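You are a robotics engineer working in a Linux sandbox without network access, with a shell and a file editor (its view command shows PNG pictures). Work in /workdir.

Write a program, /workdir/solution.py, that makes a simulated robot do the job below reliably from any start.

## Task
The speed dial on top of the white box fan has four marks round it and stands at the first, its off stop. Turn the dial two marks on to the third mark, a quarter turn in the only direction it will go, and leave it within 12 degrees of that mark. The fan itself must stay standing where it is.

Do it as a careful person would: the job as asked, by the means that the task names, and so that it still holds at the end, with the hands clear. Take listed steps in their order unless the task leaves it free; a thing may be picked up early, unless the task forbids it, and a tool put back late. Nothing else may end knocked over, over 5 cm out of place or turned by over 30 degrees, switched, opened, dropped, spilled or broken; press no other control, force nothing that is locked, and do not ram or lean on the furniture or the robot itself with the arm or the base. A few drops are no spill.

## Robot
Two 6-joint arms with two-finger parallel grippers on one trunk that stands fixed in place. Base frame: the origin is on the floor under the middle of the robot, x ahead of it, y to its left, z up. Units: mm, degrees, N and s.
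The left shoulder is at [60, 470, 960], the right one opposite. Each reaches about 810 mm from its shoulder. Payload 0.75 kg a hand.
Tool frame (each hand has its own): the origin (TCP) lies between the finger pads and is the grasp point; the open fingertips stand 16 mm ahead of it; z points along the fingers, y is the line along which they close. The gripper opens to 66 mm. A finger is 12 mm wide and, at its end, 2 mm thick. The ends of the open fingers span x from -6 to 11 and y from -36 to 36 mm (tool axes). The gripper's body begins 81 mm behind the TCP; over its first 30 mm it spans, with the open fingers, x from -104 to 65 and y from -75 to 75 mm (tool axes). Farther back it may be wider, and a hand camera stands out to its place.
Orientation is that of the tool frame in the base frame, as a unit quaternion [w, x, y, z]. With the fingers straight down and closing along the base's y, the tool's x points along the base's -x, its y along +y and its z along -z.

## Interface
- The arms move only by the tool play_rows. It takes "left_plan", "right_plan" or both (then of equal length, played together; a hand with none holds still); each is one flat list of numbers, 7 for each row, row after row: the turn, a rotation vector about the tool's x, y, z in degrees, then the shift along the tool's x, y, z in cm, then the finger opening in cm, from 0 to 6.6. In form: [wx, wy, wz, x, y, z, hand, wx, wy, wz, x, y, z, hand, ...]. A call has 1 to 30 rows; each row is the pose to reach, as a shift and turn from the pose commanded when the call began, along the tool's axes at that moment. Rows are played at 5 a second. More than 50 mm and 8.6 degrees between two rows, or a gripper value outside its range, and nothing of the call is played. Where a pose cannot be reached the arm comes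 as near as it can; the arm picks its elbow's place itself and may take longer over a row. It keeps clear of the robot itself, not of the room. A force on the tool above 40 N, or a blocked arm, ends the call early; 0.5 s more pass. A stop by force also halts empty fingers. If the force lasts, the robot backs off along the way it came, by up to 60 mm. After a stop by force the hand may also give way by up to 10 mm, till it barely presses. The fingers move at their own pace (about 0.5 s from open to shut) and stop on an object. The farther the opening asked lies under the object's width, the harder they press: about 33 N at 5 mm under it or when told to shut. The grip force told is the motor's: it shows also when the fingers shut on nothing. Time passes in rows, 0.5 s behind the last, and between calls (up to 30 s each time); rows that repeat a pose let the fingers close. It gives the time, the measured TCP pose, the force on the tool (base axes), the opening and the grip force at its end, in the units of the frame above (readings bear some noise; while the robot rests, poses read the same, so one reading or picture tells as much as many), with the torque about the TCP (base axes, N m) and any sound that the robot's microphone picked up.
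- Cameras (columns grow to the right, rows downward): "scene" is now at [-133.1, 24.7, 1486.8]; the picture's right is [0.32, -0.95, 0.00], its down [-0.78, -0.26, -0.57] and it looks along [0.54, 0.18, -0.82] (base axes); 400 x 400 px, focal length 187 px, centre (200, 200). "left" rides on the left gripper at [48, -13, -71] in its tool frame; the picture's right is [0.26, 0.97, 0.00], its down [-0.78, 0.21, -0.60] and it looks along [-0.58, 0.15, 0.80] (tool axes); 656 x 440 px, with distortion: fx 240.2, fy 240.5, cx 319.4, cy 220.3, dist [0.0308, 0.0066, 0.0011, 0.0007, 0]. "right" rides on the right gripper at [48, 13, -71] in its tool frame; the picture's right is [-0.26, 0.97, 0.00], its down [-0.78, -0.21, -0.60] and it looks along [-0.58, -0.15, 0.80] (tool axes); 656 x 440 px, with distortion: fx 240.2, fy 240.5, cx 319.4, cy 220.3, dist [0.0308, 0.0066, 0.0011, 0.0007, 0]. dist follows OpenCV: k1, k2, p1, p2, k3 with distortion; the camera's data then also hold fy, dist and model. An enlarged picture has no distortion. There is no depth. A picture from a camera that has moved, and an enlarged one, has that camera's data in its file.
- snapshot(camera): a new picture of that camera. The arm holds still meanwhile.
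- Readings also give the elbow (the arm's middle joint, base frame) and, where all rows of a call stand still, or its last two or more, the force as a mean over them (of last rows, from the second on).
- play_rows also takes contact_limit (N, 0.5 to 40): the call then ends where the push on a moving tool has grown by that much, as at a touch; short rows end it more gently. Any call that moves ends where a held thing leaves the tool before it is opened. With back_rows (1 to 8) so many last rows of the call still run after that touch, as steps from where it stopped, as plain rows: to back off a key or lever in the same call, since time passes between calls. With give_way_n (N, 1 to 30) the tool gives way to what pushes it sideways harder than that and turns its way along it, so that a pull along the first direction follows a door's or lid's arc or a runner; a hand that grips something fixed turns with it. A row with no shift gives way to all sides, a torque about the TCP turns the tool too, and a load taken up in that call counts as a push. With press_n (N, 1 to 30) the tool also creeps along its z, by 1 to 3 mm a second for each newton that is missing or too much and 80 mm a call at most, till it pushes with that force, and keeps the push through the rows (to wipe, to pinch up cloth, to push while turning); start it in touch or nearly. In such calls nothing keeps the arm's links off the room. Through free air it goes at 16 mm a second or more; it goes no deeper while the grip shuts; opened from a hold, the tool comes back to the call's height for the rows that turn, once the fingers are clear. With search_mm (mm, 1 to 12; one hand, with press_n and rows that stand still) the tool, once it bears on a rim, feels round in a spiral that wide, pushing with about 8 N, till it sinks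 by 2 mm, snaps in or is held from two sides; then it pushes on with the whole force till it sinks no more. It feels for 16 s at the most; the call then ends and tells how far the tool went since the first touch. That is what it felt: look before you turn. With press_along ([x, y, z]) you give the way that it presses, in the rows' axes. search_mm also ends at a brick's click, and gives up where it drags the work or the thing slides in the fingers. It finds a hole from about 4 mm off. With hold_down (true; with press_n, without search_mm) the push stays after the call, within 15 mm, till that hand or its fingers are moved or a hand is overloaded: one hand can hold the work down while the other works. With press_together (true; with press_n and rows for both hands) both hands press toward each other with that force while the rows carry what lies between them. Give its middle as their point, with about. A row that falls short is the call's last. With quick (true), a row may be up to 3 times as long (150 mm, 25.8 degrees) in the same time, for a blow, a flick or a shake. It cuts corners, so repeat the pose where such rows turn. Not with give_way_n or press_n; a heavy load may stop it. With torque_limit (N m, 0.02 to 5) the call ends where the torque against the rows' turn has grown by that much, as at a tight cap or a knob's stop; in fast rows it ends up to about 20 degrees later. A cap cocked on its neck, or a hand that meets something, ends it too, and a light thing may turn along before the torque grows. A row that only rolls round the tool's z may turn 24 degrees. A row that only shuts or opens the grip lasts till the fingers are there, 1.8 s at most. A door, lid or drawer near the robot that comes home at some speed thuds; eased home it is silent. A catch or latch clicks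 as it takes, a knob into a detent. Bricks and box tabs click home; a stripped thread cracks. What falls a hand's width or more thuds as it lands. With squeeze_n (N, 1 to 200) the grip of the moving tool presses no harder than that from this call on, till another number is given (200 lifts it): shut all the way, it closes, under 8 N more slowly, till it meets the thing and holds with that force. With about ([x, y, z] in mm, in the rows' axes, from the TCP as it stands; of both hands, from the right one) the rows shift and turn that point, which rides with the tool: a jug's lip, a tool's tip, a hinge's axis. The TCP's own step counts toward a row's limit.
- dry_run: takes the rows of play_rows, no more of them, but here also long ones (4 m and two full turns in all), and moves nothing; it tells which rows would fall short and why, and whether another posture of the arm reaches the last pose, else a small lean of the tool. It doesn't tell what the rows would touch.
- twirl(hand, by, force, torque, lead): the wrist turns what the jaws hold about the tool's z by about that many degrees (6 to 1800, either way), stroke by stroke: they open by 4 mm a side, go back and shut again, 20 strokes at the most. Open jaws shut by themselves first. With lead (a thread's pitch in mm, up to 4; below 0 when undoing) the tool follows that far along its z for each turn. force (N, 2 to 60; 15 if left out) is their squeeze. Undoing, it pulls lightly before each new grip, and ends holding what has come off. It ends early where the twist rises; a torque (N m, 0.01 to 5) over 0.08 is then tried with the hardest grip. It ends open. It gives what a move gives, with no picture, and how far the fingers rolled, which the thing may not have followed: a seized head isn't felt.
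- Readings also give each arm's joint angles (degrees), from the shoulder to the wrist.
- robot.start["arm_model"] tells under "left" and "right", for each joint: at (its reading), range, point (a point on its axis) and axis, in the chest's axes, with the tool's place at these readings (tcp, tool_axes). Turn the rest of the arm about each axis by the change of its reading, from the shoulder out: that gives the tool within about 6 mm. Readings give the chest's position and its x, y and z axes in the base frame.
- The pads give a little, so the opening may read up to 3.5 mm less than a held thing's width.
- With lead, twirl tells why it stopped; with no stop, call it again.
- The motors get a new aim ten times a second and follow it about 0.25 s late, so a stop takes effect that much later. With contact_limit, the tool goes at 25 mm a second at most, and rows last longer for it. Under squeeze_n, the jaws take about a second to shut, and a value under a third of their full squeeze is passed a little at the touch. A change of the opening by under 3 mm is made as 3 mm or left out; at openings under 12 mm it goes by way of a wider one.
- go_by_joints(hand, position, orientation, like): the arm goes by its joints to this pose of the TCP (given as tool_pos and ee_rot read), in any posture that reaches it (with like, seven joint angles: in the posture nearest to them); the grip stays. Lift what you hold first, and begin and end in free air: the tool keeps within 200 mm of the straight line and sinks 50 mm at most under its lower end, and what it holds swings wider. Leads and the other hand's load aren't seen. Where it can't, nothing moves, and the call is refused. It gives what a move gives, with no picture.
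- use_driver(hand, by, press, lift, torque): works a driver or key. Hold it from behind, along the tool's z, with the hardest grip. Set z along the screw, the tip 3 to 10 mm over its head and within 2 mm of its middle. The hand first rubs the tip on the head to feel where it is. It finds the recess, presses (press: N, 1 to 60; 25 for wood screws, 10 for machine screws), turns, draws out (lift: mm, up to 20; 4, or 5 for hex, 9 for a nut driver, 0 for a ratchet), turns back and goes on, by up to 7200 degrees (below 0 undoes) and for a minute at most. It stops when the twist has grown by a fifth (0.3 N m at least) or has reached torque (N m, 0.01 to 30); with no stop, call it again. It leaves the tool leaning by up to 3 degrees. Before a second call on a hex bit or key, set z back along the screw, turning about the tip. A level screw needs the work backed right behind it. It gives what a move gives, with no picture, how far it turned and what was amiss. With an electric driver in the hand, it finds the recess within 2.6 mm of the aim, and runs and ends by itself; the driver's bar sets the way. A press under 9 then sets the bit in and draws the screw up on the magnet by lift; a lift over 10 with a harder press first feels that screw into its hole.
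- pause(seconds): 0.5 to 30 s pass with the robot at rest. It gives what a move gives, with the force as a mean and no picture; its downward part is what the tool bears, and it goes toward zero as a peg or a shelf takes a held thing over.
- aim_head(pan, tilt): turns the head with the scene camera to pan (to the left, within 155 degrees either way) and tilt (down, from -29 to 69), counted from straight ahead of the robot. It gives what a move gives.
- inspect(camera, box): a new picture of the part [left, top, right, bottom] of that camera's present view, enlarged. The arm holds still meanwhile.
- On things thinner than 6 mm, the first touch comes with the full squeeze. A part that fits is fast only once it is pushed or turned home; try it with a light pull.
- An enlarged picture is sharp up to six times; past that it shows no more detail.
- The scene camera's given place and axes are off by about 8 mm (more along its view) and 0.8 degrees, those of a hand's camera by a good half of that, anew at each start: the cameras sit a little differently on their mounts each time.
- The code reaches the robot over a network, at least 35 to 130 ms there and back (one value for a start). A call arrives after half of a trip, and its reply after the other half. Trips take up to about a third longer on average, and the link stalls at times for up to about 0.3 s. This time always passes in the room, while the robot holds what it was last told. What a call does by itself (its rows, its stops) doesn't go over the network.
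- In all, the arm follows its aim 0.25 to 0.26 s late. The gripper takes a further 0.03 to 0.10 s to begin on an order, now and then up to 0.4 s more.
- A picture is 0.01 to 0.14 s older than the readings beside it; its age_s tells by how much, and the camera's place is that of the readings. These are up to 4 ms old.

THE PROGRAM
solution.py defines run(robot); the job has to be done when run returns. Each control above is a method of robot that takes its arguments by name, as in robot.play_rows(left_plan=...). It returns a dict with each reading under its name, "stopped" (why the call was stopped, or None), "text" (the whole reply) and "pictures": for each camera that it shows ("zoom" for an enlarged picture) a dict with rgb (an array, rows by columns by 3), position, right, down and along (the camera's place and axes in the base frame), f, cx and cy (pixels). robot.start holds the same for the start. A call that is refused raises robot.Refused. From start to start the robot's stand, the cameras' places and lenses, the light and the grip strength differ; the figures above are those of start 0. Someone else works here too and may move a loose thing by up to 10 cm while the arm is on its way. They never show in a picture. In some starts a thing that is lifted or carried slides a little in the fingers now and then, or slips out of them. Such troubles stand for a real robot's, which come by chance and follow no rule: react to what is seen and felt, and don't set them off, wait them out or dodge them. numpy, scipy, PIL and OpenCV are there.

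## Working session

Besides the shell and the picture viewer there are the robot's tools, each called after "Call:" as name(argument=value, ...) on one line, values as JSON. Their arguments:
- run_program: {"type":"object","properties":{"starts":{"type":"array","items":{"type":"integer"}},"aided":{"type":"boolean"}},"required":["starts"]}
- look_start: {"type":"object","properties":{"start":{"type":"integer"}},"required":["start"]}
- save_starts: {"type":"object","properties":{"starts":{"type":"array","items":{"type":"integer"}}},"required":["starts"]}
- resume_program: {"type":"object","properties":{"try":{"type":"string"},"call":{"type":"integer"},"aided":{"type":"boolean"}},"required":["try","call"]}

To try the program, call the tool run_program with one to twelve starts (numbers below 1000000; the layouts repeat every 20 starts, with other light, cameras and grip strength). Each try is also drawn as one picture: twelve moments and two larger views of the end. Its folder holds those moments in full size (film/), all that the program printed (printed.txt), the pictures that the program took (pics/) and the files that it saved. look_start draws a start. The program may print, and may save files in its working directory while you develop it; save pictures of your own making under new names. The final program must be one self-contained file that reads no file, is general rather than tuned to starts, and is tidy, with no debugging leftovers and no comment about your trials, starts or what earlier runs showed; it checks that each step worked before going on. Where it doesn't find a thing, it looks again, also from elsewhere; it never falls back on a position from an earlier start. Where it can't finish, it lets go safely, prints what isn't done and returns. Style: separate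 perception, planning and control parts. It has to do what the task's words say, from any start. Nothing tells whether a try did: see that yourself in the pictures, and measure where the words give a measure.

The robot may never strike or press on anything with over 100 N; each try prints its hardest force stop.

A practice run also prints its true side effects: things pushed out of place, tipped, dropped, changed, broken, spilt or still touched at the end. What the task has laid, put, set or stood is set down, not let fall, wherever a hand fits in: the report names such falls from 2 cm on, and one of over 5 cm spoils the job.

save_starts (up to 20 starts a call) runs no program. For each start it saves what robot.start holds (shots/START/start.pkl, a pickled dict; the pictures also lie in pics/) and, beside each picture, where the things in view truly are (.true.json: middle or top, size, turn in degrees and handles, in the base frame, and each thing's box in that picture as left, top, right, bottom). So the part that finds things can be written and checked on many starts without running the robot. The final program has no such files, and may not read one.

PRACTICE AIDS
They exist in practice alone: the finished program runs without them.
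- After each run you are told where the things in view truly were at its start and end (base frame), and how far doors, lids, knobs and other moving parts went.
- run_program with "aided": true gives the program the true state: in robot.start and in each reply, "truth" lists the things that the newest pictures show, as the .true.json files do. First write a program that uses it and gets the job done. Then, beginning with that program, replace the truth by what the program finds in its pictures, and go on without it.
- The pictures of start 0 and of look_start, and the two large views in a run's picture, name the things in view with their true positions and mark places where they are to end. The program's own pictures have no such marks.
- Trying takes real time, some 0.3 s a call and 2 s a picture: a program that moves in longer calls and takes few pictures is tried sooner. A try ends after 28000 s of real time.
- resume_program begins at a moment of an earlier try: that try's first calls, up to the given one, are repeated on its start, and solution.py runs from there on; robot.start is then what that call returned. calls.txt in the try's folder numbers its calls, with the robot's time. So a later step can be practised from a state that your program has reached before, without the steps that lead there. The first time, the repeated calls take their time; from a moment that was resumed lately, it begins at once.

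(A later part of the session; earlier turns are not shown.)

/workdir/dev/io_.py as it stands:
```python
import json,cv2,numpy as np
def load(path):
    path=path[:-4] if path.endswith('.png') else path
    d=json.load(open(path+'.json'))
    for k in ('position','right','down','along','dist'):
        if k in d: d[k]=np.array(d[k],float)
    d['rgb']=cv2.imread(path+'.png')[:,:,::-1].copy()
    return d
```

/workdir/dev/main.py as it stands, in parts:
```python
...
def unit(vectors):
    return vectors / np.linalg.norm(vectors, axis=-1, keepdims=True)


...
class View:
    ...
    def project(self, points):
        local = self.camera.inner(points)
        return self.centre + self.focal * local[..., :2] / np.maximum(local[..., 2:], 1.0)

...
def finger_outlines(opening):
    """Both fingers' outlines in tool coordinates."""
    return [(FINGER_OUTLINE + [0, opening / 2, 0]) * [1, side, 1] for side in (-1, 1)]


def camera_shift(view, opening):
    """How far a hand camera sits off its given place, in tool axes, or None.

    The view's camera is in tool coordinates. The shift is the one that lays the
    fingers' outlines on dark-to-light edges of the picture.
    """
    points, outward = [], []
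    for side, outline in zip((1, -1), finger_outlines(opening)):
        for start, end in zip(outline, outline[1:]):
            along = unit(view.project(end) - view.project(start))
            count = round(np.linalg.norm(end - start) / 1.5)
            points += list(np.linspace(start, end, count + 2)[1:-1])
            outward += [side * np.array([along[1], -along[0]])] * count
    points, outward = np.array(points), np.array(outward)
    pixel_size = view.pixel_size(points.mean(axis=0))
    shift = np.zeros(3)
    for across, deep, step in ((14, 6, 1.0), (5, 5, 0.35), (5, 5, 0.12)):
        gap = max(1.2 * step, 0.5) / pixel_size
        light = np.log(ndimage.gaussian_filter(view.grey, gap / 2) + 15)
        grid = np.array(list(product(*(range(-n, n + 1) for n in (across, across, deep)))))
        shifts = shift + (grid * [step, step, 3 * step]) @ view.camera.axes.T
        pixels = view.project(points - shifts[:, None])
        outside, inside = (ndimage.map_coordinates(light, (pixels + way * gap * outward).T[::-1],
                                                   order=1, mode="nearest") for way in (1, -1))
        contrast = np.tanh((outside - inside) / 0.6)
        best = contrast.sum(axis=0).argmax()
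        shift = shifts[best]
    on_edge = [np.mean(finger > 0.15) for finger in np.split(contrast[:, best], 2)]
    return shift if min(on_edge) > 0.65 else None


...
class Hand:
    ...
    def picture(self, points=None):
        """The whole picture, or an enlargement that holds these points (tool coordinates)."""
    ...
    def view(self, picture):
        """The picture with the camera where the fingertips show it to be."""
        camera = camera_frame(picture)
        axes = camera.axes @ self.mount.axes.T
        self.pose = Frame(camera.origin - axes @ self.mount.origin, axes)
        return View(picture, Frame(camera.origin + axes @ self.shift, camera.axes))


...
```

```bash
cd /workdir; cat runs/012_start7/printed.txt; cut -c1-260 runs/012_start7/log.txt | sed -n 1,90p
```

```text
The dial stands at 1 degrees; turning it with the right hand.
align 22.0 [-1.6 -1.2  6.2]
align 22.0 [-0.1  0.1 -0. ]
align 0.0 [ 1.9 -2.1  5.4]
align 0.0 [-1.4 -1.9  9. ]
align 0.0 [-3.3 -1.   8.9]
align 0.0 [-1.7 -1.6  8.9]
Backing off: the hand's camera lost the dial.
The right hand is not back in its place: the right arm fell short of its goal.
Backing off: the hand's camera lost the dial.
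The dial stands at 32 degrees; turning it with the right hand.
align 22.0 [ 2.7 -1.3  5.2]
align 0.0 [ 3.1 -2.3 12. ]
align 0.0 [ 1.2 -2.4 12.1]
align 0.0 [-1.4  1.6 12.2]
align 0.0 [-1.2  2.8 11.9]
align 0.0 [ 3.3 -5.6 12.8]
align 0.0 [ 0.  -2.5 24.3]
Backing off: the fingers do not line up with the dial.
Not done: the dial was not seen to stand at the third mark.
2.2 l 8 [0.3, -0.5, -0.1, -18.3, 132.0, 15.1, 66.0] {} P [332.0, 298.7, 1095.5] F [13.0, -9.5, 9.6] Tz 0.04 w 65.9 J [32.1, -6.3, 0.0, 90.5, 0.2, 96.8, 32.2] []
5.0 r 11 [-0.6, -0.3, 0.1, 8.3, -194.5, -77.6, 66.0] {} P [333.6, -298.4, 1097.6] F [13.4, 8.9, 6.4] Tz 0.01 w 65.9 J [32.0, -6.4, 0.0, 90.2, 0.3, 96.6, 32.0] []
    aim_head []
    inspect [('fan speed', [515.0, 16.0, 848.0], 0.0)]
10.2 r 15 [-10.7, -25.3, -48.9, -131.4, 272.6, 102.6, 66.0] {} P [461.6, -29.7, 1001.1] F [-3.5, -3.7, 2.4] Tz -0.01 w 65.9 J [47.6, 31.2, 0.0, 59.9, 0.1, 62.2, -2.0] []
    snapshot [('fan speed', [515.0, 16.0, 848.0], 0.0)]
12.8 r 9 [3.3, 0.5, -5.3, -16.1, -11.3, 61.8, 66.0] {} P [497.2, -5.5, 952.4] F [-19.7, -23.0, -4.7] Tz -0.08 w 65.9 J [47.8, 43.4, 0.0, 47.7, -3.7, 62.7, -5.2] []
16.0 r 13 [0.0, 0.0, 0.0, 19.2, 4.6, 39.3, 66.0] {} P [498.7, -2.7, 913.3] F [2.5, 2.6, 5.9] Tz -0.03 w 65.9 J [47.7, 44.9, 0.0, 52.7, -3.7, 55.8, -5.4] []
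    inspect [('fan speed', [515.0, 16.0, 848.0], 0.0), ('box fan', [630.0, -80.0, 588.0], None)]
18.6 r 8 [0.2, 0.3, 27.9, -15.0, -6.1, -25.9, 66.0] {} P [500.3, -3.3, 937.6] F [-20.5, -22.7, -6.2] Tz 0.05 w 65.9 J [47.7, 45.0, 0.0, 47.4, -3.6, 61.6, 22.0] []
21.8 r 13 [0.0, 0.0, 0.0, 19.2, -4.8, 39.3, 66.0] {} P [501.7, -2.4, 900.2] F [4.9, 5.5, 6.2] Tz -0.04 w 65.9 J [47.6, 46.1, 0.0, 52.7, -3.7, 54.6, 22.6] []
    inspect [('fan speed', [515.0, 16.0, 848.0], 0.0), ('box fan', [630.0, -80.0, 588.0], None)]
24.3 r 8 [-0.2, -3.4, -28.3, -20.8, 7.3, -31.1, 66.0] {} P [502.7, -0.0, 906.7] F [-4.5, -4.2, -8.2] Tz 0.0 w 65.9 J [47.7, 46.2, 0.0, 51.5, -4.0, 55.4, -5.3] []
27.6 r 13 [0.0, 0.0, 0.0, 21.5, 5.2, 38.0, 66.0] {} P [505.3, 1.3, 888.8] F [5.7, 7.6, 4.6] Tz 0.0 w 65.9 J [47.8, 46.0, 0.0, 56.1, -4.8, 48.7, -4.7] []
    inspect [('fan speed', [515.0, 16.0, 848.0], 0.0), ('box fan', [630.0, -80.0, 588.0], None)]
29.2 r 3 [0.0, 0.0, 0.0, 0.0, 0.0, 0.0, 24.0] {} P [505.0, 0.9, 887.1] F [8.2, 9.4, 4.1] Tz -0.01 w 24.0 J [47.8, 46.1, 0.0, 56.4, -5.0, 48.3, -4.7] []
31.1 r 6 [-0.4, -0.7, 1.0, -27.9, -1.5, -15.3, 24.0] {} P [513.8, 13.8, 915.5] F [-21.9, -25.3, -4.0] Tz 0.01 w 24.0 J [47.8, 48.9, 0.0, 45.7, -4.0, 55.8, -4.7] []
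34.5 r 14 [0.0, 0.0, 0.0, 21.6, 4.8, 38.0, 24.0] {} P [515.1, 16.4, 877.3] F [5.3, 4.9, 6.6] Tz -0.04 w 24.0 J [47.8, 50.6, 0.0, 50.2, -4.1, 48.7, -4.2] []
    inspect [('fan speed', [515.0, 16.0, 848.0], 0.0), ('box fan', [630.0, -80.0, 588.0], None)]
36.4 r 6 [0.2, 0.8, -0.0, -18.0, -2.7, -33.1, 24.0] {} P [510.5, 13.7, 890.9] F [-9.8, -12.1, -6.9] Tz 0.03 w 24.0 J [48.1, 50.7, 0.0, 46.4, -4.3, 55.0, -4.2] []
39.6 r 13 [0.0, 0.0, 0.0, 21.6, 4.8, 38.0, 24.0] {} P [513.2, 16.5, 871.0] F [4.5, 4.8, 6.4] Tz -0.02 w 24.0 J [48.1, 51.0, 0.0, 50.2, -4.7, 48.9, -3.7] []
    inspect [('fan speed', [515.0, 16.0, 848.0], 0.0), ('box fan', [630.0, -80.0, 588.0], None)]
41.4 r 5 [-0.1, 0.0, 0.2, -21.7, -4.7, -15.9, 24.0] {} P [518.3, 23.4, 888.9] F [-23.6, -25.3, -2.8] Tz 0.0 w 24.0 J [48.1, 53.7, 0.0, 41.5, -4.1, 55.6, -4.2] []
44.6 r 13 [0.0, 0.0, 0.0, 21.6, 4.8, 38.0, 24.0] {} P [520.9, 27.3, 857.8] F [7.6, 9.1, 8.3] Tz -0.01 w 24.3 J [48.1, 55.3, 0.0, 44.7, -4.2, 49.3, -3.9] []
    inspect [('fan speed', [515.0, 16.0, 848.0], 0.8), ('box fan', [630.0, -80.0, 588.0], None)]
46.6 r 6 [0.2, 0.8, 0.1, -17.5, -6.4, -34.1, 24.0] {} P [518.2, 20.8, 871.6] F [-14.2, -15.5, -4.3] Tz 0.02 w 24.0 J [48.1, 55.5, 0.0, 40.6, -4.4, 56.5, -4.0] []
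49.9 r 13 [0.0, 0.0, 0.0, 21.6, 4.8, 38.0, 24.0] {} P [523.7, 24.8, 861.3] F [6.1, 6.6, 15.2] Tz 0.05 w 23.7 J [47.9, 55.3, 0.0, 44.0, -4.7, 50.2, -3.6] []
    inspect [('fan speed', [515.0, 16.0, 848.0], 10.3), ('box fan', [630.0, -80.0, 588.0], None)]
51.8 r 6 [-0.3, 0.6, -0.1, -15.8, -3.0, -31.1, 24.0] {} P [518.4, 19.2, 866.5] F [-18.2, -19.7, -3.1] Tz 0.02 w 24.0 J [47.9, 55.6, 0.0, 41.4, -4.4, 56.0, -3.9] []
55.0 r 13 [0.0, 0.0, 0.0, 21.6, 4.8, 38.0, 24.0] {} P [525.0, 23.4, 861.4] F [14.5, 13.4, 19.4] Tz 0.07 w 23.4 J [47.8, 55.0, 0.0, 44.9, -4.7, 49.3, -3.5] []
    inspect [('fan speed', [515.0, 17.0, 848.0], 30.8), ('box fan', [630.0, -80.0, 588.0], None)]
57.0 r 6 [-0.4, 1.0, -0.2, -16.9, -1.2, -30.7, 24.0] {} P [516.7, 19.3, 865.6] F [-23.2, -25.8, -2.0] Tz 0.0 w 24.0 J [47.9, 55.7, 0.0, 41.2, -3.7, 56.3, -4.4] []
60.2 r 13 [0.0, 0.0, 0.0, 21.6, 4.8, 38.0, 24.0] {} P [524.3, 25.0, 861.0] F [6.9, 5.9, 22.6] Tz 0.04 w 24.0 J [47.7, 55.3, 0.0, 44.1, -4.0, 49.8, -4.0] ['heard: click']
    inspect [('fan speed', [515.0, 17.0, 848.0], 45.1), ('box fan', [630.0, -80.0, 588.0], None)]
62.2 r 6 [0.1, 0.8, -0.2, -16.3, -2.5, -31.0, 24.0] {} P [517.4, 19.4, 861.4] F [-21.4, -26.0, -0.1] Tz -0.08 w 24.0 J [48.0, 56.4, 0.0, 40.6, -4.0, 56.5, -4.3] []
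65.4 r 13 [0.0, 0.0, 0.0, 21.6, 4.8, 38.0, 24.0] {} P [523.7, 27.0, 862.2] F [12.1, 11.5, 28.1] Tz 0.03 w 25.0 J [47.9, 55.5, 0.0, 43.7, -4.1, 49.9, -3.7] []
    inspect [('fan speed', [520.0, 23.0, 850.0], 35.6), ('box fan', [633.0, -77.0, 589.0], None)]
67.0 l 4 [0.3, -0.9, 0.1, 2.0, 1.3, -4.5, 66.0] {} P [330.0, 300.9, 1098.3] F [7.6, -4.4, 2.4] Tz 0.03 w 65.9 J [32.0, -7.2, 0.0, 90.9, 0.1, 96.5, 32.0] []
69.4 r 9 [0.0, 0.0, 0.0, -28.0, -5.7, -47.0, 24.0] {} P [516.4, 18.8, 865.8] F [-22.1, -26.6, -2.4] Tz -0.02 w 24.3 J [48.0, 56.7, 0.0, 39.0, -4.0, 58.6, -4.4] []
70.8 l 4 [0.0, -0.2, 0.0, -0.1, -0.9, -1.7, 66.0] {} P [329.7, 300.3, 1099.2] F [3.2, -1.5, -6.6] Tz -0.06 w 65.9 J [32.2, -7.3, 0.0, 90.9, 0.0, 96.5, 32.1] []
73.2 r 9 [0.0, 0.0, 0.0, -23.5, -5.6, -49.4, 24.0] {} P [514.2, 20.0, 909.4] F [-14.5, -16.0, -5.6] Tz -0.03 w 24.0 J [48.2, 57.3, 0.0, 29.2, -3.7, 68.7, -5.1] []
74.6 r 3 [0.0, 0.0, 0.0, 0.0, 0.0, 0.0, 66.0] {} P [515.3, 21.1, 920.3] F [-4.8, -7.7, 1.5] Tz 0.02 w 65.6 J [48.2, 57.5, 0.0, 26.9, -3.7, 70.1, -5.2] []
75.8 r 19 [6.1, 26.0, 52.8, 259.0, -67.0, -313.2, 66.0] {} P [509.0, 13.0, 908.3] F [-22.8, -25.9, -4.8] Tz -0.05 w 65.6 J [48.2, 54.7, 0.0, 34.1, -3.9, 67.5, -4.3] ['stops so far: 1, the hardest at 40 N', 'stopped in row 4 (right hand): the force on the tool 
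80.2 r 19 [5.5, 24.3, 52.3, 253.5, -70.5, -312.2, 66.0] {} P [333.6, -296.6, 1094.2] F [12.9, 9.1, 8.1] Tz 0.01 w 65.6 J [32.2, -6.1, 0.0, 90.5, 0.3, 96.2, 31.7] ['stops so far: 1, the hardest at 40 N']
    aim_head [('fan speed', [515.0, 17.0, 848.0], 31.7)]
    inspect [('fan speed', [515.0, 17.0, 848.0], 31.7)]
85.2 r 15 [-10.6, -25.7, -48.5, -133.5, 270.3, 98.5, 66.0] {} P [463.2, -32.2, 999.9] F [-16.0, -18.6, -4.9] Tz -0.02 w 65.6 J [47.4, 31.3, 0.0, 60.0, 0.0, 62.4, -1.8] ['stops so far: 1, the hardest at 40 N']
    snapshot [('fan speed', [515.0, 17.0, 848.0], 31.7)]
88.2 r 11 [3.3, -3.7, -6.0, -20.7, -8.6, 80.6, 66.0] {} P [506.3, 4.2, 936.5] F [-18.3, -20.6, -1.8] Tz -0.03 w 65.6 J [47.7, 44.1, 0.0, 50.7, -3.7, 55.1, -5.8] ['stops so far: 1, the hardest at 40 N']
91.4 r 13 [0.0, 0.0, 0.0, 21.8, 5.0, 37.9, 66.0] {} P [509.0, 7.7, 900.0] F [5.1, 5.4, 5.4] Tz -0.02 w 65.6 J [47.7, 46.0, 0.0, 54.5, -4.1, 48.4, -5.5] ['stops so far: 1, the hardest at 40 N']
    inspect [('fan speed', [515.0, 17.0, 848.0], 31.7), ('box fan', [630.0, -80.0, 588.0], None)]
94.0 r 8 [0.1, 0.8, 29.1, -13.5, -5.8, -23.9, 66.0] {} P [507.4, 5.4, 912.0] F [-10.2, -10.5, -3.0] Tz 0.07 w 65.6 J [47.7, 46.2, 0.0, 51.2, -3.9, 53.4, 22.8] ['stops so far: 1, the hardest at 40 N']
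97.2 r 13 [0.0, 0.0, 0.0, 21.6, -6.1, 37.9, 66.0] {} P [509.7, 7.0, 883.9] F [4.7, 4.4, 5.6] Tz -0.01 w 65.6 J [47.6, 47.3, 0.0, 55.0, -4.0, 47.2, 23.6] ['stops so far: 1, the hardest at 40 N']
    inspect [('fan speed', [515.0, 17.0, 848.0], 31.7), ('box fan', [630.0, -80.0, 588.0], None)]
100.9 r 14 [-0.0, 0.1, -56.5, -22.0, 4.5, -47.9, 66.0] {} P [503.8, -0.9, 901.0] F [-1.3, -0.2, -8.8] Tz 0.01 w 65.6 J [47.5, 46.2, 0.0, 52.8, -3.7, 53.8, -33.4] ['stops so far: 1, the hardest at 40 N']
104.1 r 13 [0.0, 0.0, 0.0, 17.0, 14.6, 37.9, 66.0] {} P [506.2, 1.4, 885.2] F [8.5, 9.6, 4.3] Tz -0.03 w 65.6 J [47.4, 46.0, 0.0, 56.9, -3.9, 47.2, -33.2] ['stops so far: 1, the hardest at 40 N']
    inspect [('fan speed', [515.0, 17.0, 848.0], 31.7), ('box fan', [630.0, -80.0, 588.0], None)]
105.9 l 4 [0.1, 0.0, -0.1, -0.4, -0.3, -0.8, 66.0] {} P [330.2, 299.9, 1101.3] F [-1.7, 1.2, -1.9] Tz -0.01 w 65.9 J [32.1, -7.3, 0.0, 90.5, 0.1, 96.8, 32.1] ['stops so far: 1, the hardest at 40 N']
110.5 r 20 [0.4, 32.8, 80.5, 205.3, 37.9, -353.5, 66.0] {} P [328.7, -297.6, 1095.9] F [9.7, 8.0, 3.1] Tz 0.03 w 65.6 J [32.7, -7.2, 0.0, 91.3, 0.0, 96.1, 32.8] ['stops so far: 1, the hardest at 40 N']
111.9 l 4 [-0.1, 0.1, 0.0, 0.1, 0.1, 1.3, 66.0] {} P [330.1, 299.9, 1101.5] F [-1.3, 1.3, 0.4] Tz 0.0 w 65.9 J [32.1, -7.3, 0.0, 90.4, 0.1, 96.8, 32.1] ['stops so far: 1, the hardest at 40 N']
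113.3 r 4 [-0.1, -0.2, -0.1, -1.4, -2.4, -4.1, 66.0] {} P [328.2, -300.8, 1096.6] F [-1.0, 0.8, -10.3] Tz -0.07 w 65.6 J [32.2, -7.2, 0.0, 91.3, 0.0, 96.7, 32.6] ['stops so far: 1, the hardest at 40 N']
    aim_head [('fan speed', [515.0, 17.0, 848.0], 31.7)]
    inspect [('fan speed', [515.0, 17.0, 848.0], 31.7)]
118.3 r 15 [-11.0, -25.8, -49.2, -135.8, 276.5, 100.0, 66.0] {} P [465.9, -28.3, 1006.8] F [-17.4, -19.2, -6.9] Tz -0.05 w 65.6 J [47.5, 31.8, 0.0, 58.1, -0.2, 63.0, -2.2] ['stops so far: 1, the hardest at 40 N']
    snapshot [('fan speed', [515.0, 17.0, 848.0], 31.7)]
120.9 r 9 [3.0, 0.7, -5.2, -10.1, -8.8, 65.6, 66.0] {} P [497.3, -4.7, 953.3] F [-19.0, -21.1, -3.6] Tz -0.05 w 65.6 J [47.8, 43.2, 0.0, 48.0, -3.6, 62.1, -5.3] ['stops so far: 1, the hardest at 40 N']
124.1 r 13 [0.0, 0.0, 0.0, 19.5, 4.7, 39.2, 66.0] {} P [500.3, -1.6, 916.4] F [5.8, 4.2, 6.5] Tz 0.01 w 65.6 J [47.8, 44.5, 0.0, 53.0, -3.9, 54.9, -5.1] ['stops so far: 1, the hardest at 40 N']
    inspect [('fan speed', [515.0, 17.0, 848.0], 31.7), ('box fan', [630.0, -80.0, 588.0], None)]
126.7 r 8 [0.2, 0.8, 27.9, -13.1, -5.8, -23.2, 66.0] {} P [499.3, -2.3, 935.0] F [-10.6, -11.2, -2.1] Tz 0.05 w 65.6 J [47.8, 44.9, 0.0, 48.3, -3.7, 60.7, 21.8] ['stops so far: 1, the hardest at 40 N']
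129.9 r 13 [0.0, 0.0, 0.0, 19.4, -4.9, 39.2, 66.0] {} P [501.0, -1.1, 898.6] F [4.5, 4.7, 6.7] Tz -0.03 w 65.6 J [47.7, 46.3, 0.0, 52.8, -3.7, 54.3, 22.5] ['stops so far: 1, the hardest at 40 N']
    inspect [('fan speed', [515.0, 17.0, 848.0], 31.7), ('box fan', [630.0, -80.0, 588.0], None)]
132.4 r 8 [-0.2, -3.4, -28.1, -21.9, 6.4, -32.4, 66.0] {} P [503.1, -0.0, 905.8] F [8.2, 10.7, -3.9] Tz -0.02 w 65.6 J [47.7, 46.1, 0.0, 51.9, -4.2, 54.8, -5.3] ['stops so far: 1, the hardest at 40 N']
135.6 r 13 [0.0, 0.0, 0.0, 21.6, 5.2, 38.0, 66.0] {} P [505.3, 1.7, 887.9] F [6.9, 6.7, 4.1] Tz -0.01 w 65.6 J [47.7, 46.0, 0.0, 56.4, -4.5, 48.2, -5.0] ['stops so far: 1, the hardest at 40 N']
    inspect [('fan speed', [515.0, 17.0, 848.0], 31.7), ('box fan', [630.0, -80.0, 588.0], None)]
137.4 r 3 [0.0, 0.0, 0.0, 0.0, 0.0, 0.0, 24.0] {} P [504.7, 1.6, 886.1] F [8.3, 9.5, 4.5] Tz -0.08 w 24.6 J [47.7, 46.0, 0.0, 56.8, -4.5, 47.7, -5.0] ['stops so far: 1, the hardest at 40 N']
140.0 r 10 [-0.3, -0.6, 36.3, -28.6, -2.0, -15.6, 24.0] {} P [514.3, 14.3, 915.2] F [-21.9, -24.2, -3.7] Tz 0.05 w 24.6 J [47.8, 48.7, 0.0, 46.3, -3.9, 54.9, 30.7] ['stops so far: 1, the hardest at 40 N']
143.2 r 13 [0.0, 0.0, 0.0, 20.5, -8.6, 38.0, 24.0] {} P [515.6, 16.4, 875.5] F [2.0, 2.2, 5.6] Tz -0.03 w 24.6 J [47.8, 50.9, 0.0, 49.8, -4.3, 48.9, 31.4] ['stops so far: 1, the hardest at 40 N']
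    inspect [('fan speed', [515.0, 17.0, 848.0], 31.7), ('box fan', [630.0, -80.0, 588.0], None)]
145.0 r 5 [0.2, 0.4, -0.1, -17.4, 4.9, -12.6, 24.0] {} P [520.5, 20.7, 891.5] F [-22.4, -24.9, -3.2] Tz -0.03 w 24.6 J [47.8, 52.6, 0.0, 43.2, -3.9, 54.3, 30.8] ['stops so far: 1, the hardest at 40 N']
148.2 r 13 [0.0, 0.0, 0.0, 20.5, -8.7, 38.0, 24.0] {} P [524.7, 25.0, 863.8] F [14.6, 16.4, 14.1] Tz -0.06 w 24.0 J [47.7, 54.5, 0.0, 45.6, -4.1, 48.3, 31.0] ['stops so far: 1, the hardest at 40 N']
    inspect [('fan speed', [515.0, 17.0, 848.0], 19.3), ('box fan', [630.0, -80.0, 588.0], None)]
150.2 r 6 [0.9, 1.4, 0.1, -14.2, 3.1, -28.9, 24.0] {} P [521.1, 17.4, 876.7] F [-11.9, -11.2, -0.4] Tz -0.01 w 24.6 J [47.6, 54.7, 0.0, 41.5, -4.0, 56.0, 30.7] ['stops so far: 1, the hardest at 40 N']
153.3 r 13 [0.0, 0.0, 0.0, 20.5, -8.7, 38.0, 24.0] {} P [525.6, 23.1, 863.6] F [4.5, 6.1, 16.9] Tz -0.05 w 23.7 J [47.6, 54.9, 0.0, 44.5, -4.2, 49.7, 31.0] ['heard: click', 'stops so far: 1, the hardest at 40 N']
    inspect [('fan speed', [515.0, 17.0, 848.0], -0.0), ('box fan', [630.0, -80.0, 588.0], None)]
155.3 r 6 [0.3, 0.8, 0.1, -13.5, 4.6, -28.7, 24.0] {} P [519.4, 15.1, 865.0] F [-22.8, -23.2, -2.6] Tz 0.02 w 24.6 J [47.4, 55.0, 0.0, 42.8, -3.6, 55.1, 30.3] ['stops so far: 1, the hardest at 40 N']
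158.5 r 13 [0.0, 0.0, 0.0, 20.5, -8.7, 38.0, 24.0] {} P [525.8, 23.2, 864.5] F [10.9, 13.3, 25.4] Tz -0.17 w 25.6 J [47.5, 54.4, 0.0, 45.6, -3.8, 48.7, 30.7] ['heard: click', 'stops so far: 1, the hardest at 40 N']
    inspect [('fan speed', [518.0, 20.0, 849.0], -0.0), ('box fan', [631.0, -78.0, 588.0], None)]
160.5 r 6 [0.8, 1.1, 0.1, -16.8, 7.3, -26.0, 24.0] {} P [522.6, 19.8, 864.0] F [-21.6, -23.4, 1.7] Tz 0.07 w 25.3 J [47.6, 57.3, 0.0, 38.6, -3.8, 57.1, 30.5] ['stops so far: 1, the hardest at 40 N']
163.7 r 13 [0.0, 0.0, 0.0, 20.5, -8.7, 38.0, 24.0] {} P [528.9, 27.5, 865.3] F [13.4, 16.6, 30.8] Tz -0.15 w 25.3 J [47.6, 56.2, 0.0, 41.8, -4.1, 50.6, 31.0] ['stops so far: 1, the hardest at 40 N']
    inspect [('fan speed', [522.0, 25.0, 850.0], -0.0), ('box fan', [634.0, -76.0, 589.0], None)]
```

```bash
cd /workdir; for d in runs/008_start* runs/011_start* runs/012_start*; do echo == $d; cat $d/printed.txt; done
```

```text
== runs/008_start0
The dial stands at 0 degrees; turning it with the left hand.
align 22.0 [1.5 1.1 2.3]
align 0.0 [ 0.4  0.4 -0.6]
remaining 90.01258901975585 11.6
remaining 0.31090307477707646 10.9
Done: the dial stands at 90 degrees, at the third mark.
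== runs/008_start13
The dial stands at 1 degrees; turning it with the left hand.
align 22.0 [-0.7  3.2  4.5]
align 22.0 [-0.1 -0.3 -1.6]
align 0.0 [-0.3  0.8  1.1]
remaining 88.33354033172499 14.2
remaining -0.28972051649483 10.9
Done: the dial stands at 90 degrees, at the third mark.
== runs/008_start15
The dial stands at 0 degrees; turning it with the left hand.
align 22.0 [0.5 1.6 6.1]
align 22.0 [ 0.5  0.3 -1.5]
align 0.0 [0.9 0.1 0.1]
remaining 90.05170379491678 11.5
remaining 0.6132853171608883 10.8
Done: the dial stands at 90 degrees, at the third mark.
== runs/008_start18
The dial stands at 1 degrees; turning it with the left hand.
align 22.0 [0.8 1.9 3.3]
align 0.0 [ 0.1 -1.4  0.4]
remaining 88.44968626348336 14.5
remaining -0.3386584127880111 10.9
Done: the dial stands at 90 degrees, at the third mark.
== runs/008_start22
The dial stands at 0 degrees; turning it with the left hand.
align 22.0 [-1.3  1.   2. ]
align 0.0 [-1.3 -2.1 -0.1]
align 0.0 [-0.5  1.9  0.2]
remaining 90.46298733514408 14.9
remaining 0.8202743846929677 11.1
Done: the dial stands at 90 degrees, at the third mark.
== runs/008_start25
The dial stands at 0 degrees; turning it with the left hand.
align 22.0 [-0.1  3.5  7.8]
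align 22.0 [-1.   0.5  0.6]
align 0.0 [-1.1 -0.9 -0.2]
remaining 90.0777117338769 15.0
remaining 0.555297171702422 10.8
Done: the dial stands at 90 degrees, at the third mark.
== runs/011_start11
hand search found [575.  56. 850.] [ -2.   1. 141.]
offset [-15.  94.   0.]
The dial stands at 0 degrees; turning it with the left hand.
align 22.0 [-0.   7.3 11.8]
align 22.0 [-0.4  0.3  0.1]
align 0.0 [-0.2  0.5 -0.5]
remaining 119.78331950117025 15.0
remaining 1.2371950950289012 12.6
The dial stands at 119 degrees; turning it with the left hand.
align 22.0 [10.6 -7.4 21.4]
align 22.0 [ 0.2  0.3 -0.4]
align 0.0 [ 0.5  0.5 -1.2]
remaining -30.557781584496485 12.8
remaining -0.4002414115100185 10.8
Done: the dial stands at 90 degrees, at the third mark.
== runs/011_start4
hand search found [512.  20. 824.] [ -1.  -5. 138.]
offset [ 93. -19.   0.]
The dial stands at 1 degrees; turning it with the right hand.
align 22.0 [ 9.6 -0.7 13.6]
align 22.0 [1.3 2.1 0.4]
align 0.0 [-1.8  2.6 -3.2]
align 0.0 [-3.9  0.7 -3. ]
align 0.0 [ 2.1 -1.6  1.6]
align 0.0 [ 2.7 -0.3  2.6]
align 0.0 [-3.2  1.2 -2.6]
align 0.0 [-2.1 -0.1 -1. ]
Backing off: the fingers do not line up with the dial.
hand search found [512.  21. 825.] [ -1.  -5. 138.]
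offset [ 93. -19.   0.]
The dial stands at 1 degrees; turning it with the right hand.
align 22.0 [11.4  0.3 18.2]
align 22.0 [ 0.2  1.7 -0.7]
align 0.0 [ 0.7  3.4 -0.1]
align 0.0 [-5.2 -0.7 -2.3]
align 0.0 [ 6.3 -1.   2.3]
align 0.0 [-2.8  0.2 -3.2]
align 0.0 [-1.3  0.4 -1.1]
remaining 115.62148494463352 11.2
remaining 0.41631150714169846 16.2
The dial stands at 117 degrees; turning it with the right hand.
align 22.0 [ -2.1 -13.9  15.7]
align 22.0 [ 4.3 -0.3 -1.4]
align 22.0 [ 2.3  2.9 -2.9]
align 0.0 [-1.2 -2.4  2.2]
align 0.0 [-0.  -0.7  1.1]
remaining -23.96615770043341 14.5
remaining -0.5098444171382299 14.5
Done: the dial stands at 90 degrees, at the third mark.
== runs/011_start7
hand search found [517.  24. 830.] [ -2.  -5. 137.]
offset [93. 21.  0.]
The dial stands at 0 degrees; turning it with the left hand.
align 22.0 [0.1 1.9 2.6]
align 0.0 [ 2.7  0.8 -0.3]
align 0.0 [ 1.5 -1.4 -1.9]
remaining 119.67236041808499 15.4
remaining 1.3989269549213146 12.5
The dial stands at 119 degrees; turning it with the left hand.
align 22.0 [11.2 -6.5 21.5]
align 22.0 [-2.7 -0.9 -3.1]
align 0.0 [ 1.4 -2.8  2.5]
align 0.0 [-1.9 -1.2 -2.1]
remaining -30.66942853697989 12.8
remaining -0.8523031850240554 10.9
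Done: the dial stands at 90 degrees, at the third mark.
== runs/011_start8
hand search found [568.  65. 848.] [  0.   4. 144.]
offset [41. 86.  0.]
The dial stands at 1 degrees; turning it with the left hand.
align 22.0 [-1.4  2.3  3.1]
align 0.0 [-0.1 -0.7 -0.9]
remaining 118.50928612193741 15.2
remaining 1.6457134871075496 12.3
remaining -0.11953100071024134 12.4
The dial stands at 119 degrees; turning it with the left hand.
align 22.0 [ 9.4 -8.  19.7]
align 22.0 [ 0.2  3.6 -3.7]
align 22.0 [ 0.8  1.  -0.8]
align 0.0 [0.8 0.7 0.6]
remaining -30.64317042350137 12.7
remaining -0.6403914753590745 10.9
Done: the dial stands at 91 degrees, at the third mark.
== runs/011_start9
hand search found [505.  85. 852.] [ -2.   5. 139.]
offset [-33.  89.   0.]
The dial stands at -2 degrees; turning it with the left hand.
align 22.0 [0.3 2.3 5.7]
align 22.0 [-0.1  0.7  0.1]
align 0.0 [-1.8  2.3  9.9]
align 0.0 [-1.7  0.5  0.8]
remaining 120.08648770861731 11.4
remaining 1.3278491993308497 11.1
The dial stands at 117 degrees; turning it with the left hand.
align 22.0 [ 1.9 -1.9  8.3]
align 22.0 [ 2.3 -0.   6.8]
align 22.0 [ 1.9 -0.4  8.1]
align 22.0 [0.9 0.5 1.2]
align 0.0 [1.1 0.5 1.2]
remaining -27.03642365056238 11.1
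remaining -0.11967923865680967 10.8
Done: the dial stands at 90 degrees, at the third mark.
== runs/012_start1
The dial stands at 1 degrees; turning it with the right hand.
align 22.0 [-1.2 -1.9  8.2]
align 22.0 [ 0.5 -0.1  0.3]
align 0.0 [ 1.8 -0.9 -1.4]
remaining 89.05654599360963 10.9
remaining 0.7774209548198232 16.5
Done: the dial stands at 90 degrees, at the third mark.
== runs/012_start10
The dial stands at 1 degrees; turning it with the right hand.
align 22.0 [ 0.5 -0.7 13.9]
align 22.0 [-1.3 -0.2 -0.6]
align 0.0 [-0.8 -0.2  0.8]
remaining 89.92236714198488 11.1
remaining 0.9297294955614289 17.0
Done: the dial stands at 89 degrees, at the third mark.
== runs/012_start13
The dial stands at 1 degrees; turning it with the right hand.
align 22.0 [ 1.7 -0.4  9.2]
align 22.0 [ 1.4 -0.9 -0.7]
align 0.0 [ 1.2  0.1 -2.1]
remaining 89.5465374033284 10.9
remaining 1.2658354009880348 16.5
Done: the dial stands at 86 degrees, at the third mark.
== runs/012_start16
The dial stands at 1 degrees; turning it with the right hand.
align 22.0 [-0.5 -0.   0.6]
align 0.0 [-0.5  0.1 -0.2]
remaining 89.75832808336263 11.0
remaining 1.1170345776777983 17.0
Done: the dial stands at 90 degrees, at the third mark.
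== runs/012_start18
The dial stands at 1 degrees; turning it with the right hand.
align 22.0 [-1.6 -1.8  1.7]
align 0.0 [ 1.4 -0.1  1.3]
remaining 89.0216503418946 10.7
remaining 0.3612394354860954 15.1
Done: the dial stands at 90 degrees, at the third mark.
== runs/012_start4
The dial stands at 1 degrees; turning it with the right hand.
align 22.0 [ 0.2 -1.6  8.5]
align 22.0 [-1.7  0.9  2.5]
align 0.0 [-0.7 -1.7 -0.2]
remaining 90.47931934882332 11.2
remaining 1.4764729792144213 16.8
Done: the dial stands at 89 degrees, at the third mark.
== runs/012_start7
The dial stands at 1 degrees; turning it with the right hand.
align 22.0 [-1.6 -1.2  6.2]
align 22.0 [-0.1  0.1 -0. ]
align 0.0 [ 1.9 -2.1  5.4]
align 0.0 [-1.4 -1.9  9. ]
align 0.0 [-3.3 -1.   8.9]
align 0.0 [-1.7 -1.6  8.9]
Backing off: the hand's camera lost the dial.
The right hand is not back in its place: the right arm fell short of its goal.
Backing off: the hand's camera lost the dial.
The dial stands at 32 degrees; turning it with the right hand.
align 22.0 [ 2.7 -1.3  5.2]
align 0.0 [ 3.1 -2.3 12. ]
align 0.0 [ 1.2 -2.4 12.1]
align 0.0 [-1.4  1.6 12.2]
align 0.0 [-1.2  2.8 11.9]
align 0.0 [ 3.3 -5.6 12.8]
align 0.0 [ 0.  -2.5 24.3]
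Backing off: the fingers do not line up with the dial.
Not done: the dial was not seen to stand at the third mark.
```

```bash
cd /workdir; cp dev/main.py dev/main_v3.py; python3 - <<'EOF'
p='dev/main.py'
s=open(p).read()
def rep(a,b):
    global s
    assert s.count(a)==1,(s.count(a),a)
    s=s.replace(a,b)

rep('''    The view's camera is in tool coordinates. The shift is the one that lays the
    fingers' outlines on dark-to-light edges of the picture.
    """
    points, outward = [], []
    for side, outline in zip((1, -1), finger_outlines(opening)):
        for start, end in zip(outline, outline[1:]):
            along = unit(view.project(end) - view.project(start))
            count = round(np.linalg.norm(end - start) / 1.5)
            points += list(np.linspace(start, end, count + 2)[1:-1])
            outward += [side * np.array([along[1], -along[0]])] * count
    points, outward = np.array(points), np.array(outward)
''','''    The view's camera is in tool coordinates. The shift is the one that lays the
    fingers' outlines on edges of the picture, whichever side of them is the lighter.
    """
    points, normals = [], []
    for outline in finger_outlines(opening):
        for start, end in zip(outline, outline[1:]):
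            along = unit(view.project(end) - view.project(start))
            samples = np.linspace(start, end, 10)[1:-1]
            points += list(samples)
            normals += [[along[1], -along[0]]] * len(samples)
    points, normals = np.array(points), np.array(normals)
''')
rep('''        outside, inside = (ndimage.map_coordinates(light, (pixels + way * gap * outward).T[::-1],
                                                   order=1, mode="nearest") for way in (1, -1))
        contrast = np.tanh((outside - inside) / 0.6)
        best = contrast.sum(axis=0).argmax()
        shift = shifts[best]
    on_edge = [np.mean(finger > 0.15) for finger in np.split(contrast[:, best], 2)]
    return shift if min(on_edge) > 0.65 else None
''','''        sides = [ndimage.map_coordinates(light, (pixels + way * gap * normals).T[::-1],
                                         order=1, mode="nearest") for way in (1, -1)]
        contrast = np.abs(sides[0] - sides[1])
        best = np.tanh(contrast / 0.2).sum(axis=0).argmax()
        shift = shifts[best]
    on_edge = [np.mean(finger > 0.08) for finger in np.split(contrast[:, best], 2)]
    return shift if min(on_edge) > 0.7 else None
''')
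open(p,'w').write(s)
EOF
python3 dev/test7.py main v
```

```text
('left', 0) [-3.3 -2.4 -1.2] ['n6 none0 bad0 max0.8', 'n5 none0 bad0 max0.8']
('left', 2) [ 2.1 -5.6 -3.8] ['n5 none0 bad0 max1.0', 'n3 none0 bad0 max0.3']
('left', 3) [ 0.9  4.4 -3. ] ['n8 none0 bad0 max0.8', 'n17 none0 bad2 max10.0']
('left', 5) [-2.6 -0.5 -1.3] ['n8 none0 bad0 max1.1', 'n12 none2 bad1 max3.4']
('left', 7) [-0.9  1.9  1. ] ['n4 none0 bad0 max0.3', 'n7 none1 bad1 max3.7']
('left', 8) [-2.3  4.1  0.1] ['n4 none0 bad0 max0.4', 'n6 none0 bad0 max1.6']
('left', 9) [ 1.5  3.5 -3.2] ['n4 none0 bad0 max0.5', 'n9 none0 bad1 max8.1']
('left', 11) [ 3.8 -3.2 -0.5] ['n4 none0 bad0 max0.5', 'n6 none0 bad0 max2.2']
('left', 13) [ 2.5 -1.1  3. ] ['n9 none0 bad0 max1.3', 'n8 none0 bad0 max0.7']
('left', 14) [-8.2  0.3  6.3] ['n3 none0 bad0 max0.2', 'n2 none0 bad0 max0.3']
('left', 15) [2.2 0.6 4.1] ['n8 none0 bad0 max0.9', 'n20 none0 bad0 max2.3']
('left', 16) [ 7.7  2.  -1.7] ['n3 none0 bad0 max0.6', 'n3 none0 bad0 max1.1']
('left', 17) [-6.5 -1.2  3.1] ['n3 none0 bad0 max0.4', 'n2 none0 bad0 max0.5']
('left', 18) [-1.2 -2.3  0.2] ['n6 none0 bad0 max0.6', 'n4 none0 bad0 max0.4']
('left', 19) [1.6 2.  2.1] ['n4 none0 bad0 max1.0', 'n3 none0 bad0 max0.1']
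('left', 22) [ 2.8  2.8 -2.1] ['n11 none0 bad0 max0.8', 'n16 none0 bad0 max1.1']
('left', 25) [ 1.7 -5.4 -2.3] ['n6 none0 bad0 max0.7', 'n5 none0 bad0 max1.2']
('right', 1) [ 1.9  1.5 -1.7] ['n3 none0 bad0 max0.7', 'n3 none0 bad0 max1.1']
('right', 4) [ 4.7 -3.   0.2] ['n9 none0 bad0 max0.9', 'n23 none0 bad1 max3.2']
('right', 7) [-1.  -0.1  0.1] ['n9 none2 bad0 max0.8', 'n14 none3 bad1 max6.0']
('right', 10) [ 5.  -6.9 -7.5] ['n3 none0 bad0 max1.1', 'n3 none0 bad0 max2.2']
('right', 13) [ 2.  -1.7 -3.1] ['n3 none0 bad0 max0.9', 'n3 none0 bad0 max1.7']
('right', 16) [ 0.8 -3.3  0.4] ['n3 none0 bad0 max0.8', 'n2 none0 bad1 max3.4']
('right', 18) [ 4.3 -0.6  3.5] ['n3 none0 bad0 max0.3', 'n2 none0 bad0 max2.5']
left wide [('n', 96), ('none', 0), ('bad', np.int64(0))]
left narrow [('n', 128), ('none', 3), ('bad', np.int64(5))]
right wide [('n', 33), ('none', 2), ('bad', np.int64(0))]
right narrow [('n', 50), ('none', 3), ('bad', np.int64(3))]
```

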